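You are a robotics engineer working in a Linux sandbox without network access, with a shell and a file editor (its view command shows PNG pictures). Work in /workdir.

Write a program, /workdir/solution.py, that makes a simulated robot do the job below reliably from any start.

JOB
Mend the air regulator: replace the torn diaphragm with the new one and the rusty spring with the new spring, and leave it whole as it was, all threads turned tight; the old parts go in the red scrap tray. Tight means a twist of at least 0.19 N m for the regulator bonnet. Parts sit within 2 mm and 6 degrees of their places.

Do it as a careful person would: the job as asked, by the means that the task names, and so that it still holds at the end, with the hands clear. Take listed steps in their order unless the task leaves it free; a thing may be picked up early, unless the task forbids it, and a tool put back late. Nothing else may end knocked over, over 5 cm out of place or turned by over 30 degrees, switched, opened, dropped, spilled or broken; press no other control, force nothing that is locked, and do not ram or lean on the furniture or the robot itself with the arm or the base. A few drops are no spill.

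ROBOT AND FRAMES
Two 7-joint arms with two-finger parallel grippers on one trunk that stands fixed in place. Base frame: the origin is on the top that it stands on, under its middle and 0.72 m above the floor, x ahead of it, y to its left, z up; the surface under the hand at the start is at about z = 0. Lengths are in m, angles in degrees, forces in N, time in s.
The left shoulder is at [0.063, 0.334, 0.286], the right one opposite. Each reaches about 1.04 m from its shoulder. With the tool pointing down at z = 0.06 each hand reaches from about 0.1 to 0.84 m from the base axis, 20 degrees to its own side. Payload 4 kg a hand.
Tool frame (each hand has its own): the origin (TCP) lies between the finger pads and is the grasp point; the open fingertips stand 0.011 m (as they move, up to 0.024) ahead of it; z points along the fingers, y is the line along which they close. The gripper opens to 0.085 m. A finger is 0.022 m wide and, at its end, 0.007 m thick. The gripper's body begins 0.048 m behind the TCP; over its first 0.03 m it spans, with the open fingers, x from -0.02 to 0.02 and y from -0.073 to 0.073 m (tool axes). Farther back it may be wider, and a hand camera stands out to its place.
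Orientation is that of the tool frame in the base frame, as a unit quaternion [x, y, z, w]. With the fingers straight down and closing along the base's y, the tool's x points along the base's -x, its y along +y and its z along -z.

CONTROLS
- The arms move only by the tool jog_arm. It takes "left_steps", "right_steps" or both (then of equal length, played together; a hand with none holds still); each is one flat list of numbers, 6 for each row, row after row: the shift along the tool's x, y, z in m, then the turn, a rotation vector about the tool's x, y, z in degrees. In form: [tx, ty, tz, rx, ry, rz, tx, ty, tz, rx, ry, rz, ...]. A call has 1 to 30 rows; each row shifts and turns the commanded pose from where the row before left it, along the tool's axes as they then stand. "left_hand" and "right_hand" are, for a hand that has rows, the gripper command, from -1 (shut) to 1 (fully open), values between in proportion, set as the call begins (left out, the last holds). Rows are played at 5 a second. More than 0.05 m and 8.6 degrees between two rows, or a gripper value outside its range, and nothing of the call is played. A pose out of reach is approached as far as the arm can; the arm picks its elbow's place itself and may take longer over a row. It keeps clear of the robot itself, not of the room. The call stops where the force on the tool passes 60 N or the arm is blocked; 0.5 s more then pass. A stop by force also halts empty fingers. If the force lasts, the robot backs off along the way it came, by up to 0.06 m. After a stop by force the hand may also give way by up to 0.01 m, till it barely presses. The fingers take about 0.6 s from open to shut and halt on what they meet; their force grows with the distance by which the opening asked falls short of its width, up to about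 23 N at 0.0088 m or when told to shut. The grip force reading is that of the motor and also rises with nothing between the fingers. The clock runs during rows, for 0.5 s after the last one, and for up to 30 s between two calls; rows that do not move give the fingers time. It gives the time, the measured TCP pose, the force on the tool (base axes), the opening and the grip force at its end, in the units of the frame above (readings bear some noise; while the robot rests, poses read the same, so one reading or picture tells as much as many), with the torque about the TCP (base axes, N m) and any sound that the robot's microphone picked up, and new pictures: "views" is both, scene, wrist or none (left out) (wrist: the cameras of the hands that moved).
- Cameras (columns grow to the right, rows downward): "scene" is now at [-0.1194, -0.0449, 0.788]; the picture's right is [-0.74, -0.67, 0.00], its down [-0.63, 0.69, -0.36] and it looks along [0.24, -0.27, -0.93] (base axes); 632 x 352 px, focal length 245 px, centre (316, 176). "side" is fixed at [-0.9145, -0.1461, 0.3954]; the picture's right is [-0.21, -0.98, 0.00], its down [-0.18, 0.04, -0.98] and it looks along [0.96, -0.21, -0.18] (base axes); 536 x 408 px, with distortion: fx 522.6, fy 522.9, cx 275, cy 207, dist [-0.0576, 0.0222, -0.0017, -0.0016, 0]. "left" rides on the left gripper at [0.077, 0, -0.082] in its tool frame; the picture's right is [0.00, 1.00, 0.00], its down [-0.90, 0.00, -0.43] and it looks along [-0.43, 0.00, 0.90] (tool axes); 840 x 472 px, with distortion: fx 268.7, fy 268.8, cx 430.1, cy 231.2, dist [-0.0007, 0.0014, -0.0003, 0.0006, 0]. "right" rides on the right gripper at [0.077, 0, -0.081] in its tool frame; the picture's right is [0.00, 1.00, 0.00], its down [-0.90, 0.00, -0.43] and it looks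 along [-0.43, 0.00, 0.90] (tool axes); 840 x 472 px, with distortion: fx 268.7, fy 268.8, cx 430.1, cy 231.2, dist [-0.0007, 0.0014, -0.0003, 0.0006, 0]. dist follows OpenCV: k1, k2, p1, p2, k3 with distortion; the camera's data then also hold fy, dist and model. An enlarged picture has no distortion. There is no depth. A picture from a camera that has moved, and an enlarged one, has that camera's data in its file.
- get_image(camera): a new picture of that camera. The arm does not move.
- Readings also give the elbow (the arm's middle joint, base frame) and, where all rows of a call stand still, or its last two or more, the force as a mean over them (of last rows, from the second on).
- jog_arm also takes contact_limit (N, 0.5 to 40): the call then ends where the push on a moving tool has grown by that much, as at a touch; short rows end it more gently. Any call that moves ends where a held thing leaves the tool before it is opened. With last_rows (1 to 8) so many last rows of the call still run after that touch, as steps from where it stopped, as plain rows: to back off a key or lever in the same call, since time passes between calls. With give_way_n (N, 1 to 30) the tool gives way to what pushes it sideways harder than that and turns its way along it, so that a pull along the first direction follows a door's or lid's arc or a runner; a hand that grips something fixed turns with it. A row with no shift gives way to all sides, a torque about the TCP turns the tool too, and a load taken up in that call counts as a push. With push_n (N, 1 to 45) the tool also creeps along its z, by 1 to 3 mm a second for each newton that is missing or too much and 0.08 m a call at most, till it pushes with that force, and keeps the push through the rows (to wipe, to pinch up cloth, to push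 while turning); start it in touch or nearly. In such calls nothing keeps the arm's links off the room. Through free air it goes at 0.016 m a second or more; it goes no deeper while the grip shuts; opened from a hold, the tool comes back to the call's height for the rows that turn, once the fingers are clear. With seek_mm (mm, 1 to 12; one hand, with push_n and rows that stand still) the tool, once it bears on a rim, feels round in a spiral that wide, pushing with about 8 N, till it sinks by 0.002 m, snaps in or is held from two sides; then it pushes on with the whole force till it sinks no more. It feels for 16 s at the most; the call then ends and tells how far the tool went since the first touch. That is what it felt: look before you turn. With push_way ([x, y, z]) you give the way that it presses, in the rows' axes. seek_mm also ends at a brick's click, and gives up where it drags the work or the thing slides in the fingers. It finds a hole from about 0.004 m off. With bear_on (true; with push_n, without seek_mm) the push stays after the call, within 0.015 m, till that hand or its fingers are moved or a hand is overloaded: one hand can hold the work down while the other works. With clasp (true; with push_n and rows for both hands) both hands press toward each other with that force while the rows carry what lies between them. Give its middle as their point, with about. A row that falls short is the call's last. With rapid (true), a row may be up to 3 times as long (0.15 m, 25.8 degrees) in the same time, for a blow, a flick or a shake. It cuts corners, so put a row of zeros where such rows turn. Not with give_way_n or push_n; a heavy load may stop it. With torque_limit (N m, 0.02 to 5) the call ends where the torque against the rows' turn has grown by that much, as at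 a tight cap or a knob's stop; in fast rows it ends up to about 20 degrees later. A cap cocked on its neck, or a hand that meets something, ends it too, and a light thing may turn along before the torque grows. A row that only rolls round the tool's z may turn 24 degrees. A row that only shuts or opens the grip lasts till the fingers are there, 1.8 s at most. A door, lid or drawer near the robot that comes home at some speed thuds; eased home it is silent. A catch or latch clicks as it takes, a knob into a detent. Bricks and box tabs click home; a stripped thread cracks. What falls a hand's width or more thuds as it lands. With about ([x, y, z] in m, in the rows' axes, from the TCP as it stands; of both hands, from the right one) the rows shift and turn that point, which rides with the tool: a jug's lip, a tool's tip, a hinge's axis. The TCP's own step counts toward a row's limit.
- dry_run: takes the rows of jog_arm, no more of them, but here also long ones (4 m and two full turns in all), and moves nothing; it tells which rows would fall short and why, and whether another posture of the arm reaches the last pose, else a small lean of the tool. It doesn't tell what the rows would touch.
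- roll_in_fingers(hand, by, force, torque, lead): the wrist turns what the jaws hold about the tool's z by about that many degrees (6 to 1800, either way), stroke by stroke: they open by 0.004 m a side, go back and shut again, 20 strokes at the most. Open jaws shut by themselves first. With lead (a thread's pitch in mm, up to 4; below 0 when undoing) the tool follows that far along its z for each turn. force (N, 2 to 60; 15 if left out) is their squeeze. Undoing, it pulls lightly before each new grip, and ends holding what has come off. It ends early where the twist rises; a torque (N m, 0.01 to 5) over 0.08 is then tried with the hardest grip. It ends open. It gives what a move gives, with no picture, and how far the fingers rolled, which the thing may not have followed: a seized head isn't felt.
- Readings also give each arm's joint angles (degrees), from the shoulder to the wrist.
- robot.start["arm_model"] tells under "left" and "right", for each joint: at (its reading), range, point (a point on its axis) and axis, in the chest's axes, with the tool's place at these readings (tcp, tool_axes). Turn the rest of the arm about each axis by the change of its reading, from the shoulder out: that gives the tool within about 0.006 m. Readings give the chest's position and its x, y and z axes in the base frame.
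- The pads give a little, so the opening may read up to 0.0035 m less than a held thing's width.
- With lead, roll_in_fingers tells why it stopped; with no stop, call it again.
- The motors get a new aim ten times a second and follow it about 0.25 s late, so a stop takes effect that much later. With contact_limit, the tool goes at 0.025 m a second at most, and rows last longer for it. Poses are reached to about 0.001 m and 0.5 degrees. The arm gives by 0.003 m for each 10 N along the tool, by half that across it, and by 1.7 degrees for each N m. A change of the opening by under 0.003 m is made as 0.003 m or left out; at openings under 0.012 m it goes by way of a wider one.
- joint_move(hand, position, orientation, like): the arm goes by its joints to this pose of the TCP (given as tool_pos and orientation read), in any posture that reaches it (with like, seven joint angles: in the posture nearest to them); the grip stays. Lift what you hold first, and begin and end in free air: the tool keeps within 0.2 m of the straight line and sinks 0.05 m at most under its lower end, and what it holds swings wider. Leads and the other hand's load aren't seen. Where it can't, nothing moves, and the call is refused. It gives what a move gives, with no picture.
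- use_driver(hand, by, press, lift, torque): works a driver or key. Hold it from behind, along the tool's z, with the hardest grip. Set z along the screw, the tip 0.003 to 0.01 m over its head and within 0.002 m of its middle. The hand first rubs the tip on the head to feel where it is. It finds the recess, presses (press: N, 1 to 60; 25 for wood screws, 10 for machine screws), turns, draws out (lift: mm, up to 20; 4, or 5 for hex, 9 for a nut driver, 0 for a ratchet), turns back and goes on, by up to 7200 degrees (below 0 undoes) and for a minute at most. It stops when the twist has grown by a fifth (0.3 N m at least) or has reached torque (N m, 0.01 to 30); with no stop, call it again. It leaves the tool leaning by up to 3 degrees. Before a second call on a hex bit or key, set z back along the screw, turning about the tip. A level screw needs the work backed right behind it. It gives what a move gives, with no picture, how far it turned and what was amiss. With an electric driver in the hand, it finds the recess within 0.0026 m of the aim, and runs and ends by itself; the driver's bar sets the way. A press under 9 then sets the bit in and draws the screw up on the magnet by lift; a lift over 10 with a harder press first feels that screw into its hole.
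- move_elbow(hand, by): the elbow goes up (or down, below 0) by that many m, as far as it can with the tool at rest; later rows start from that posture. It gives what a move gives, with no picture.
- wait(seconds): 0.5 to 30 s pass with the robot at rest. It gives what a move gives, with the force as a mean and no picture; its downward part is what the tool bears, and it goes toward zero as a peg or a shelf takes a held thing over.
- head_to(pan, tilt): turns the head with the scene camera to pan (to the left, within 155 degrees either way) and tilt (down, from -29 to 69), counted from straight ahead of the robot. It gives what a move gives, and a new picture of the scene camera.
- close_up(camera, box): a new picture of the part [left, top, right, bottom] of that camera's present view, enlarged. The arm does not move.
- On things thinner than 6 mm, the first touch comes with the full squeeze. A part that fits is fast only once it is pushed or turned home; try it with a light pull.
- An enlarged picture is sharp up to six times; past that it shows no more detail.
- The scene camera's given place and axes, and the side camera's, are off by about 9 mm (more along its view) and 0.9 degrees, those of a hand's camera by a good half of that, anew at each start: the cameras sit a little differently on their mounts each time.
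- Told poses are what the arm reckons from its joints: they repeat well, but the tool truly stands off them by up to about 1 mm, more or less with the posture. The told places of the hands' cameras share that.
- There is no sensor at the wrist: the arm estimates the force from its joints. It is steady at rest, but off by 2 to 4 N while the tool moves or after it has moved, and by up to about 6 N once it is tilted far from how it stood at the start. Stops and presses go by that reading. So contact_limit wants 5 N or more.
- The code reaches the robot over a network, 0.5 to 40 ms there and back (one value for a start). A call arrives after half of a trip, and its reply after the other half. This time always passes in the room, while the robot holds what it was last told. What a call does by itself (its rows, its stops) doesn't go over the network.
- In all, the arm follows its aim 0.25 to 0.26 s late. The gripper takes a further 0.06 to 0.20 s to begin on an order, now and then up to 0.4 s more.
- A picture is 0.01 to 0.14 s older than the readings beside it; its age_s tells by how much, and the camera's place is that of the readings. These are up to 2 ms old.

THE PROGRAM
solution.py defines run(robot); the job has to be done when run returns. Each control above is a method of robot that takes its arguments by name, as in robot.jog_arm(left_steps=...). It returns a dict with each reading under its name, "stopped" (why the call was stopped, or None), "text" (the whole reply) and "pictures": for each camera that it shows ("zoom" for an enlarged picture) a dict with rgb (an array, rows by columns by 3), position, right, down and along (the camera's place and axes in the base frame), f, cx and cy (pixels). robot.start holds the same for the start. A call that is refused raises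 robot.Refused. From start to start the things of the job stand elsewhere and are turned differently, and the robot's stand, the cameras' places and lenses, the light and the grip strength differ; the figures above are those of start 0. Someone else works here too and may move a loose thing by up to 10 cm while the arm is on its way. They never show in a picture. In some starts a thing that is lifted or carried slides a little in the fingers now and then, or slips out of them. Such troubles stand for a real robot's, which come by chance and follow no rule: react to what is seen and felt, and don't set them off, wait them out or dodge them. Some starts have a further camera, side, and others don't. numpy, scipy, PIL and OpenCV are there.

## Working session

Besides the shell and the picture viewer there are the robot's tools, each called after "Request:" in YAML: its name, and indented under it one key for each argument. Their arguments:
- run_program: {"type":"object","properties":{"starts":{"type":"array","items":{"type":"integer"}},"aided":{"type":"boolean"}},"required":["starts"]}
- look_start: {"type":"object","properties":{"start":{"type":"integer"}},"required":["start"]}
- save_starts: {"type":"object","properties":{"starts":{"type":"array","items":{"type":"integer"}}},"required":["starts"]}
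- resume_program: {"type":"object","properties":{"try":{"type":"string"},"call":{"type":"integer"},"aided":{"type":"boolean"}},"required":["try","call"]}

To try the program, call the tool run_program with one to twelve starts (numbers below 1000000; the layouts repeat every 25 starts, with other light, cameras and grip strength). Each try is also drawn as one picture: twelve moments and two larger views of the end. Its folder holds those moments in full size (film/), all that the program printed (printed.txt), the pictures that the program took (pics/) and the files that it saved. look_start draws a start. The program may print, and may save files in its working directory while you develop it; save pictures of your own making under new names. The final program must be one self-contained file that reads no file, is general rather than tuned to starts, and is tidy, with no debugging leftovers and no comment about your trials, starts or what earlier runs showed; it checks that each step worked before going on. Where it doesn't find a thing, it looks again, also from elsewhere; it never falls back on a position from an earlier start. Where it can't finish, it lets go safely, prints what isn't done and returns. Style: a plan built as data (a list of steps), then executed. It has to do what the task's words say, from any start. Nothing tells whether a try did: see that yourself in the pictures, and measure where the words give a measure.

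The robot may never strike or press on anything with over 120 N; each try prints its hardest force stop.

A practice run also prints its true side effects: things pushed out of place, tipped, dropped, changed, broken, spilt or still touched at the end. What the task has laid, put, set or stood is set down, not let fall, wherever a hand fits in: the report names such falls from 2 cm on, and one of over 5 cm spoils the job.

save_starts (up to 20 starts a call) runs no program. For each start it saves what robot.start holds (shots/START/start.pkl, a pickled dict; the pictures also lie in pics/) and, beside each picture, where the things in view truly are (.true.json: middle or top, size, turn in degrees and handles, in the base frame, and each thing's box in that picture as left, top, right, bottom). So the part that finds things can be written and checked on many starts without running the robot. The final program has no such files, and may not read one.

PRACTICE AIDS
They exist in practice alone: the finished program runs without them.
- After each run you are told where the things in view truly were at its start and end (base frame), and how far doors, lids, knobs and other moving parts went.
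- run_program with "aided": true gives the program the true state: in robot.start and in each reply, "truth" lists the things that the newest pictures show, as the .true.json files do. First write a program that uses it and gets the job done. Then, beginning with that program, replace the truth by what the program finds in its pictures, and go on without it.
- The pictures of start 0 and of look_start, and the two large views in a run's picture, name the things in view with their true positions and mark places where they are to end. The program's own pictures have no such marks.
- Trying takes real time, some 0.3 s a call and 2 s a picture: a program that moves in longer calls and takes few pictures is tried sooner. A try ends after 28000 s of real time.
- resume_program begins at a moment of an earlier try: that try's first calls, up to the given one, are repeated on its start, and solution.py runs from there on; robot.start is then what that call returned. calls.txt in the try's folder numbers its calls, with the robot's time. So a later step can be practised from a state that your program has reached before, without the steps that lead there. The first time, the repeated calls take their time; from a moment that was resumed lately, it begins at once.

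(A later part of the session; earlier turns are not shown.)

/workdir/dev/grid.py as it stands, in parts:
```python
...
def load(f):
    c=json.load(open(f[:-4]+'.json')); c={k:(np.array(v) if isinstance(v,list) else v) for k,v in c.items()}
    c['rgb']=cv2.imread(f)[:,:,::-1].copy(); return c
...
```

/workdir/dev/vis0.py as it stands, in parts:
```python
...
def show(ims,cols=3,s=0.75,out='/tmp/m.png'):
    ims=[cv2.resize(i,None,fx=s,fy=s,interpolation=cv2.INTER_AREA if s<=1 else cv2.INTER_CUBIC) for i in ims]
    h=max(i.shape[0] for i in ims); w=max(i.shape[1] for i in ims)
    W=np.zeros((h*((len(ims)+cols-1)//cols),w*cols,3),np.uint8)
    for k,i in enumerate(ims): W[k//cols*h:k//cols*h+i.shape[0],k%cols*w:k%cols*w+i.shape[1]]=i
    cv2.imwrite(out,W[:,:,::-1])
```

View /tmp/m.png

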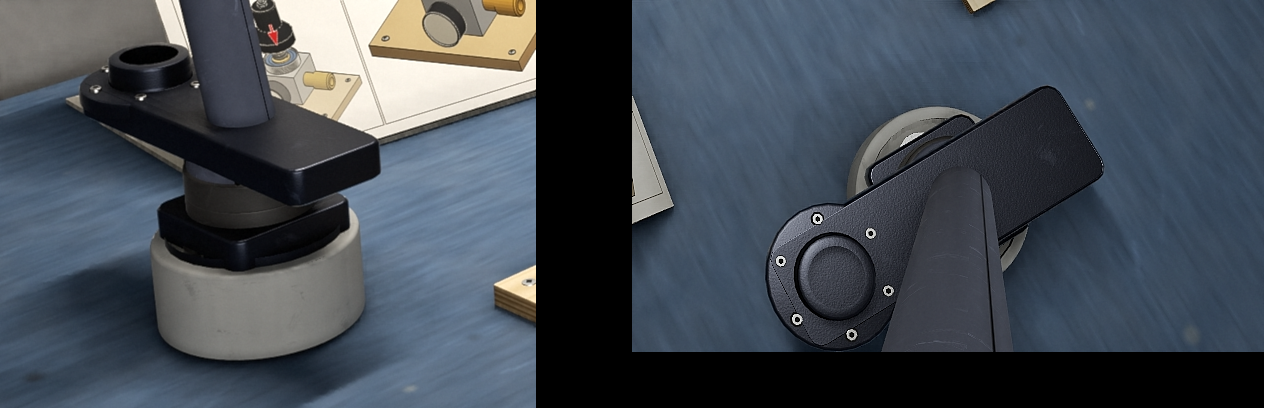

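```bash
cd /workdir && cat dev/e4.py | head -50; grep -v "^     " runs/008_start3/printed.txt | sed 's/z=\[[^]]*\]//; s/jog_arm//' | cut -c1-200 | head -70
```

```text
def bon(b,r=None):
    t=b.truth('regulator bonnet',r); return (t['centre'],t['foot_top_z'],t['yaw'],t['tilt'])
def run(robot):
    b=Bot(robot); h='right'
    p=np.array([0.12,0.185,0])
    b.move(h,p+[0,0,0.18],down(140),grip=0.15)
    b.call('wait',hand=h,seconds=1) if 0 else None
    b.call('jog_arm','still',right_steps=[0]*30)
    for i in range(3): b.move(h,p+[0,0,0.18],down(140),tag='corr')
    b.move(h,p+[0,0,0.113],down(140),step=0.01)
    for i in range(2): b.move(h,p+[0,0,0.113],down(140),tag='corr')
    for k in range(14):
        t=time.time()
        b.grip(h,0,1)
        r=b.call('jog_arm','undo',right_steps=[0,0,-0.0015/30,0,0,-12]*8)
        print('   ',k,bon(b))
        if k>=10:
            r=b.call('jog_arm','pull',right_steps=[0,0,-0.001,0,0,0]*4+[0]*18)
            print('   ',k,bon(b))
            if bon(b)[0][2]>0.1005: break
            r=b.call('jog_arm',right_steps=[0,0,0.001,0,0,0]*4)
        b.grip(h,0.044,1)
        r=b.call('jog_arm','back',right_steps=[0,0,0,0,0,12]*8)
        print('real',time.time()-t)
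[ ] t=2.9 right p=[0.1203 0.1855 0.1805]  yaw=140.0 F=[2.8, -0.6, 0.5] T=[0.29, 0.58, 0.13] w=0.0493 g=0.0 q=[86.4, 34.6, 5.6, 82.4, -3.8, 63.4, 60.0]  
[ still] t=5.1 right p=[0.1203 0.1855 0.1804]  yaw=140.1 F=[2.7, -0.5, 0.5] T=[0.28, 0.58, 0.14] w=0.0493 g=0.0 q=[86.4, 34.6, 5.6, 82.4, -3.8, 63.4, 60.0] [2.78, -0.56, 0.52] 
[ corr] t=5.8 right p=[0.1192 0.185  0.1804]  yaw=140.1 F=[0.7, -0.9, 1.3] T=[0.21, 0.24, 0.09] w=0.0493 g=0.1 q=[86.9, 34.4, 5.8, 82.8, -3.5, 62.9, 59.5]  
[ corr] t=6.5 right p=[0.1208 0.1845 0.1796]  yaw=139.6 F=[0.8, 0.9, 1.1] T=[0.01, 0.24, 0.05] w=0.0493 g=0.1 q=[87.8, 34.4, 7.5, 83.0, -4.5, 62.8, 60.1]  
[ corr] t=7.2 right p=[0.1192 0.1849 0.1792]  yaw=140.1 F=[0.6, 0.7, 1.3] T=[0.18, 0.14, -0.04] w=0.0493 g=0.0 q=[87.8, 34.4, 7.3, 82.9, -4.4, 62.8, 60.3]  
[ ] t=9.1 right p=[0.1202 0.1847 0.1128]  yaw=140.1 F=[0.4, 0.6, 0.1] T=[0.13, 0.04, 0.18] w=0.0493 g=0.1 q=[86.5, 39.4, 5.8, 87.5, -4.8, 53.5, 60.9]  
[ corr] t=9.8 right p=[0.1198 0.1856 0.1134]  yaw=140.1 F=[1.1, 1.1, 1.0] T=[0.08, 0.29, -0.11] w=0.0493 g=0.0 q=[87.0, 39.3, 6.0, 87.6, -4.5, 53.2, 60.4]  
[ corr] t=10.6 right p=[0.1202 0.184  0.1122]  yaw=139.7 F=[-0.2, 0.3, -0.9] T=[0.13, 0.24, 0.14] w=0.0493 g=0.1 q=[86.7, 39.4, 5.9, 87.8, -4.8, 53.2, 60.5]  
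[ grip] t=12.2 right p=[0.1199 0.1843 0.1132]  yaw=139.8 F=[-1.5, -2.0, 0.9] T=[0.22, 0.2, 0.02] w=0.0344 g=23.8 q=[86.7, 39.3, 5.8, 87.7, -4.8, 53.3, 60.5] [-0.73, -1.4, 0.68] 
[ undo] t=14.2 right p=[0.1198 0.1849 0.1139]  yaw=-124.2 F=[0.1, 1.6, 1.1] T=[-0.19, 0.16, 0.07] w=0.0344 g=23.6 q=[72.1, 41.0, -18.7, 87.1, 15.1, 54.3, 140.5]  
    0 ([0.12, 0.185, 0.094], [0.057, 0.131], 6.0, 0)
[ grip] t=15.2 right p=[0.1202 0.1849 0.1138]  yaw=-124.2 F=[0.8, 1.9, 0.8] T=[-0.21, 0.16, 0.03] w=0.0437 g=0.1 q=[72.1, 41.0, -18.7, 87.1, 15.1, 54.3, 140.5] [0.52, 1.8, 0.87] 
[ back] t=17.2 right p=[0.1203 0.1849 0.1144]  yaw=139.7 F=[0.5, 0.4, 1.7] T=[0.08, 0.17, 0.07] w=0.0437 g=0.0 q=[87.5, 39.2, 7.0, 87.6, -5.4, 53.5, 60.9]  
real 12.862929344177246
[ grip] t=18.4 right p=[0.1198 0.1844 0.1141]  yaw=139.6 F=[-1.7, -0.5, 1.0] T=[0.06, 0.23, 0.23] w=0.0339 g=24.1 q=[87.4, 39.3, 6.9, 87.5, -5.5, 53.7, 60.9] [-0.57, 0.08, 0.88] 
[ undo] t=20.6 right p=[0.1197 0.1851 0.1144]  yaw=-124.2 F=[-1.8, -0.3, -1.1] T=[0.01, 0.19, -0.03] w=0.0339 g=23.8 q=[71.7, 41.1, -19.6, 86.9, 15.8, 54.7, 139.9]  
    1 ([0.12, 0.185, 0.095], [0.058, 0.132], 102.0, 0)
[ grip] t=21.5 right p=[0.1204 0.1853 0.1146]  yaw=-124.1 F=[0.1, -0.2, 0.2] T=[0.05, 0.11, -0.01] w=0.0445 g=0.0 q=[71.6, 41.2, -19.6, 86.8, 15.8, 54.7, 140.1] [-0.55, -0.2, -0.23] 
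[ back] t=23.6 right p=[0.1204 0.1853 0.115 ]  yaw=139.5 F=[-0.7, -0.1, -0.5] T=[0.23, 0.09, 0.05] w=0.0445 g=0.0 q=[87.2, 39.2, 6.5, 87.5, -4.9, 53.6, 60.3]  
real 11.162655591964722
[ grip] t=25.0 right p=[0.1199 0.1845 0.1151]  yaw=139.6 F=[-2.2, -0.9, -0.5] T=[0.05, 0.26, 0.07] w=0.0347 g=23.5 q=[87.1, 39.2, 6.4, 87.4, -4.9, 53.9, 60.4] [-1.65, -0.9, -0.35] 
[ undo] t=27.1 right p=[0.1198 0.1851 0.1156]  yaw=-124.2 F=[0.4, 1.3, 1.3] T=[0.02, 0.26, 0.11] w=0.0347 g=23.6 q=[72.0, 40.9, -19.0, 86.9, 15.2, 54.6, 140.3]  
    2 ([0.12, 0.185, 0.095], [0.058, 0.132], -161.0, 0)
[ grip] t=28.0 right p=[0.1202 0.1851 0.1155]  yaw=-124.2 F=[0.8, 1.4, 1.0] T=[0.02, 0.25, 0.08] w=0.044 g=0.1 q=[72.0, 40.9, -19.0, 86.9, 15.2, 54.6, 140.3] [0.66, 1.36, 1.09] 
[ back] t=30.2 right p=[0.1203 0.1849 0.1154]  yaw=139.7 F=[1.2, 1.0, -0.1] T=[0.07, 0.3, -0.03] w=0.044 g=0.0 q=[87.2, 39.2, 6.7, 87.3, -5.2, 53.9, 60.7]  
real 11.155714750289917
[ grip] t=31.8 right p=[0.1201 0.1844 0.1154]  yaw=139.7 F=[-0.2, -1.8, 1.2] T=[0.2, 0.4, 0.09] w=0.0347 g=23.5 q=[87.2, 39.1, 6.6, 87.6, -5.2, 53.7, 60.6] [0.31, -1.34, 1.0] 
[ undo] t=34.6 right p=[0.1198 0.1851 0.1161]  yaw=-124.2 F=[1.5, 0.9, 0.4] T=[0.15, 0.41, -0.02] w=0.0347 g=23.6 q=[71.9, 40.8, -19.0, 87.0, 15.2, 54.5, 140.4]  
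    3 ([0.12, 0.185, 0.096], [0.059, 0.133], -65.0, 0)
[ grip] t=36.5 right p=[0.1203 0.1846 0.1159]  yaw=-124.2 F=[1.4, 0.7, 1.7] T=[-0.02, 0.36, 0.12] w=0.0445 g=0.1 q=[71.8, 40.8, -19.1, 87.0, 15.2, 54.6, 140.4] [1.06, 0.83, 0.88] 
[ back] t=38.6 right p=[0.12   0.1848 0.116 ]  yaw=139.3 F=[2.4, 1.4, 0.8] T=[0.07, 0.63, 0.16] w=0.0445 g=0.0 q=[87.5, 39.1, 7.0, 87.5, -5.4, 53.8, 60.4]  
real 14.24000883102417
[ grip] t=40.0 right p=[0.1198 0.1845 0.1162]  yaw=139.8 F=[1.4, -0.2, 0.9] T=[-0.03, 0.64, 0.13] w=0.0347 g=23.8 q=[87.4, 39.1, 6.8, 87.5, -5.2, 53.9, 60.8] [1.74, 0.38, 0.73] 
[ undo] t=42.1 right p=[0.1199 0.1848 0.1171]  yaw=-124.2 F=[-0.7, 0.6, 0.6] T=[0.07, -0.01, -0.08] w=0.0347 g=23.8 q=[71.8, 40.9, -19.3, 86.8, 15.3, 54.9, 140.3]  
    4 ([0.12, 0.185, 0.096], [0.059, 0.133], 31.0, 0)
[ grip] t=43.0 right p=[0.1199 0.1848 0.1171]  yaw=-124.1 F=[-0.1, 0.6, 0.5] T=[0.08, 0.07, 0.03] w=0.044 g=0.1 q=[71.8, 40.9, -19.3, 86.8, 15.3, 54.9, 140.3] [-0.19, 0.51, 0.53] 
[ back] t=45.1 right p=[0.1203 0.1853 0.1176]  yaw=139.4 F=[0.9, 0.8, 1.4] T=[0.0, 0.26, -0.01] w=0.044 g=0.0 q=[87.1, 39.1, 6.6, 87.2, -5.1, 54.2, 60.4]  
real 10.62996530532837
[ grip] t=46.0 right p=[0.1197 0.1848 0.1177]  yaw=139.9 F=[-0.7, -0.5, 1.7] T=[0.03, 0.22, 0.02] w=0.0344 g=23.8 q=[87.0, 39.0, 6.4, 87.3, -5.0, 54.2, 60.7] [-0.32, 0.03, 1.31] 
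[ undo] t=48.1 right p=[0.1196 0.1849 0.118 ]  yaw=-124.2 F=[-2.2, 0.0, 1.8] T=[-0.07, 0.09, -0.01] w=0.0344 g=23.7 q=[72.0, 40.8, -19.1, 86.6, 15.1, 55.2, 140.4]  
    5 ([0.12, 0.185, 0.096], [0.059, 0.133], 127.0, 0)
[ grip] t=49.0 right p=[0.1205 0.1855 0.1182]  yaw=-124.2 F=[0.1, 1.1, 0.5] T=[0.01, 0.09, 0.04] w=0.0448 g=0.2 q=[71.9, 40.8, -19.1, 86.5, 15.1, 55.3, 140.5] [-0.57, 0.91, 1.0] 
[ back] t=51.1 right p=[0.1208 0.1851 0.1183]  yaw=139.4 F=[1.3, 0.1, -1.2] T=[0.16, 0.34, 0.08] w=0.0448 g=0.0 q=[87.0, 39.0, 6.4, 87.1, -5.0, 54.3, 60.4]  
real 10.306760787963867
[ grip] t=52.7 right p=[0.1201 0.1841 0.1184]  yaw=139.7 F=[1.4, -2.3, 0.5] T=[-0.04, 0.24, 0.01] w=0.0339 g=23.7 q=[87.0, 39.0, 6.3, 87.2, -4.9, 54.4, 60.5] [0.98, -1.54, 0.09] 
[ undo] t=54.8 right p=[0.1199 0.1852 0.119 ]  yaw=-124.2 F=[1.5, -0.7, 0.4] T=[0.32, 0.54, 0.08] w=0.0339 g=23.3 q=[71.8, 40.8, -19.3, 86.5, 15.2, 55.4, 140.3]  
    6 ([0.12, 0.185, 0.097], [0.06, 0.134], -137.0, 0)
[ grip] t=55.7 right p=[0.1203 0.1843 0.119 ]  yaw=-124.2 F=[1.4, 0.2, 0.1] T=[0.16, 0.34, 0.01] w=0.0445 g=0.1 q=[71.7, 40.7, -19.3, 86.7, 15.2, 55.3, 140.4] [1.4, 0.12, 0.15] 
[ back] t=57.8 right p=[0.1202 0.1841 0.119 ]  yaw=139.3 F=[0.8, 1.2, 0.1] T=[-0.07, 0.45, -0.02] w=0.0445 g=0.0 q=[87.0, 38.8, 6.5, 87.3, -5.2, 54.3, 60.3]  
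real 10.08843183517456
[ grip] t=58.9 right p=[0.1197 0.1847 0.1195]  yaw=139.8 F=[-0.3, -2.4, 2.9] T=[0.1, 0.51, -0.11] w=0.0347 g=24.1 q=[87.0, 38.9, 6.3, 87.1, -5.0, 54.6, 60.6] [0.11, -1.22, 1.74] 
[ undo] t=61.0 right p=[0.1198 0.185  0.12  ]  yaw=-124.1 F=[-1.5, -1.4, 0.8] T=[0.06, 0.29, 0.04] w=0.0347 g=23.7 q=[71.4, 40.9, -20.0, 86.2, 15.6, 55.9, 140.2]  
    7 ([0.12, 0.185, 0.097], [0.06, 0.134], -41.0, 0)
[ grip] t=61.9 right p=[0.1204 0.1851 0.1194]  yaw=-124.1 F=[1.9, 0.0, 0.4] T=[0.16, 0.46, -0.01] w=0.044 g=0.1 q=[71.3, 41.0, -20.0, 86.1, 15.6, 55.9, 140.3] [0.81, -0.38, 0.47] 
[ back] t=64.0 right p=[0.1202 0.1851 0.1194]  yaw=139.6 F=[1.1, 0.9, -0.3] T=[-0.02, 0.32, 0.06] w=0.044 g=0.2 q=[86.7, 38.8, 5.9, 87.2, -4.7, 54.3, 60.2]  
real 10.110424995422363
[ grip] t=65.1 right p=[0.1198 0.1846 0.1195]  yaw=139.7 F=[-1.1, -0.9, -0.8] T=[0.07, 0.31, 0.18] w=0.0347 g=23.9 q=[86.7, 38.9, 5.9, 87.1, -4.7, 54.5, 60.2] [-0.03, -0.23, -0.57] 
[ undo] t=67.2 right p=[0.1197 0.185  0.12  ]  yaw=-123.8 F=[-0.7, -0.2, 0.9] T=[-0.1, 0.28, 0.02] w=0.0347 g=24.4 q=[72.2, 40.6, -18.8, 86.5, 15.0, 55.4, 140.8]  
    8 ([0.12, 0.185, 0.098], [0.061, 0.135], 56.0, 0)
[ grip] t=68.1 right p=[0.1204 0.1853 0.12  ]  yaw=-124.2 F=[0.9, 0.4, 0.8] T=[-0.05, 0.22, 0.05] w=0.0445 g=0.1 q=[72.1, 40.6, -18.8, 86.4, 14.9, 55.5, 140.6] [0.26, 0.13, 0.74] 
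[ back] t=70.3 right p=[0.1206 0.1851 0.1206]  yaw=139.6 F=[1.1, 0.4, -0.1] T=[0.15, 0.17, -0.01] w=0.0445 g=0.0 q=[87.1, 38.7, 6.8, 87.1, -5.6, 54.5, 61.1]  
real 10.471744775772095
[ grip] t=71.4 right p=[0.1201 0.1846 0.1208]  yaw=139.8 F=[0.1, -2.0, 0.9] T=[-0.01, 0.25, 0.03] w=0.0347 g=24.2 q=[87.3, 38.7, 6.9, 87.1, -5.3, 54.6, 61.0] [0.25, -0.91, 0.51] 
[ undo] t=73.6 right p=[0.1197 0.1853 0.1214]  yaw=-124.2 F=[-0.3, 3.3, 0.5] T=[-0.08, 0.08, 0.0] w=0.0347 g=24.1 q=[71.8, 40.5, -19.4, 86.4, 15.4, 55.6, 140.2]  
    9 ([0.12, 0.185, 0.098], [0.061, 0.135], 152.0, 0)
[ grip] t=74.5 right p=[0.1201 0.1851 0.1213]  yaw=-124.2 F=[-1.1, 2.5, 0.2] T=[-0.17, -0.12, 0.06] w=0.044 g=0.1 q=[71.7, 40.5, -19.4, 86.5, 15.4, 55.6, 140.3] [0.01, 2.49, -0.07] 
[ back] t=76.6 right p=[0.1202 0.1846 0.1216]  yaw=139.7 F=[-0.4, 0.9, 0.5] T=[0.08, 0.27, 0.13] w=0.044 g=0.1 q=[87.3, 38.7, 7.0, 87.0, -5.5, 54.8, 60.9]  
real 11.078346252441406
[ grip] t=78.0 right p=[0.12   0.1843 0.1214]  yaw=139.7 F=[0.4, 0.6, 0.8] T=[0.02, 0.32, 0.1] w=0.0339 g=24.0 q=[87.3, 38.7, 6.9, 87.0, -5.4, 54.8, 60.8] [0.27, 0.31, 0.98] 
[ undo] t=80.1 right p=[0.1201 0.1852 0.122 ]  yaw=-123.9 F=[1.3, -0.3, 0.2] T=[0.11, 0.34, 0.09] w=0.0339 g=23.2 q=[71.9, 40.5, -19.2, 86.4, 15.1, 55.7, 140.7]  
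```

```bash
cd /workdir && cat > /tmp/a.py <<'E'
exec(open('dev/views.py').read())
g=lambda im:(255*(im/255)**0.75).astype(np.uint8)
c=load('runs/012_start3/pics/152_zoom.png')['rgb']; print(c.shape)
A=[cv2.resize(c[30:180,320:470],(640,640),interpolation=cv2.INTER_CUBIC)]
for i,(u,v) in ((11,(445,250)),(12,(445,300)),(3,(430,250)),(4,(450,310)),(16,(430,190))):
    im=V[i]['pic'].rgb; v=min(max(v,160),im.shape[0]-160); A.append(cv2.resize(g(im[v-160:v+160,u-160:u+160]),(640,640),interpolation=cv2.INTER_CUBIC))
show(A,3,1)
E
python3 /tmp/a.py
```

```text
(408, 536, 3)
```

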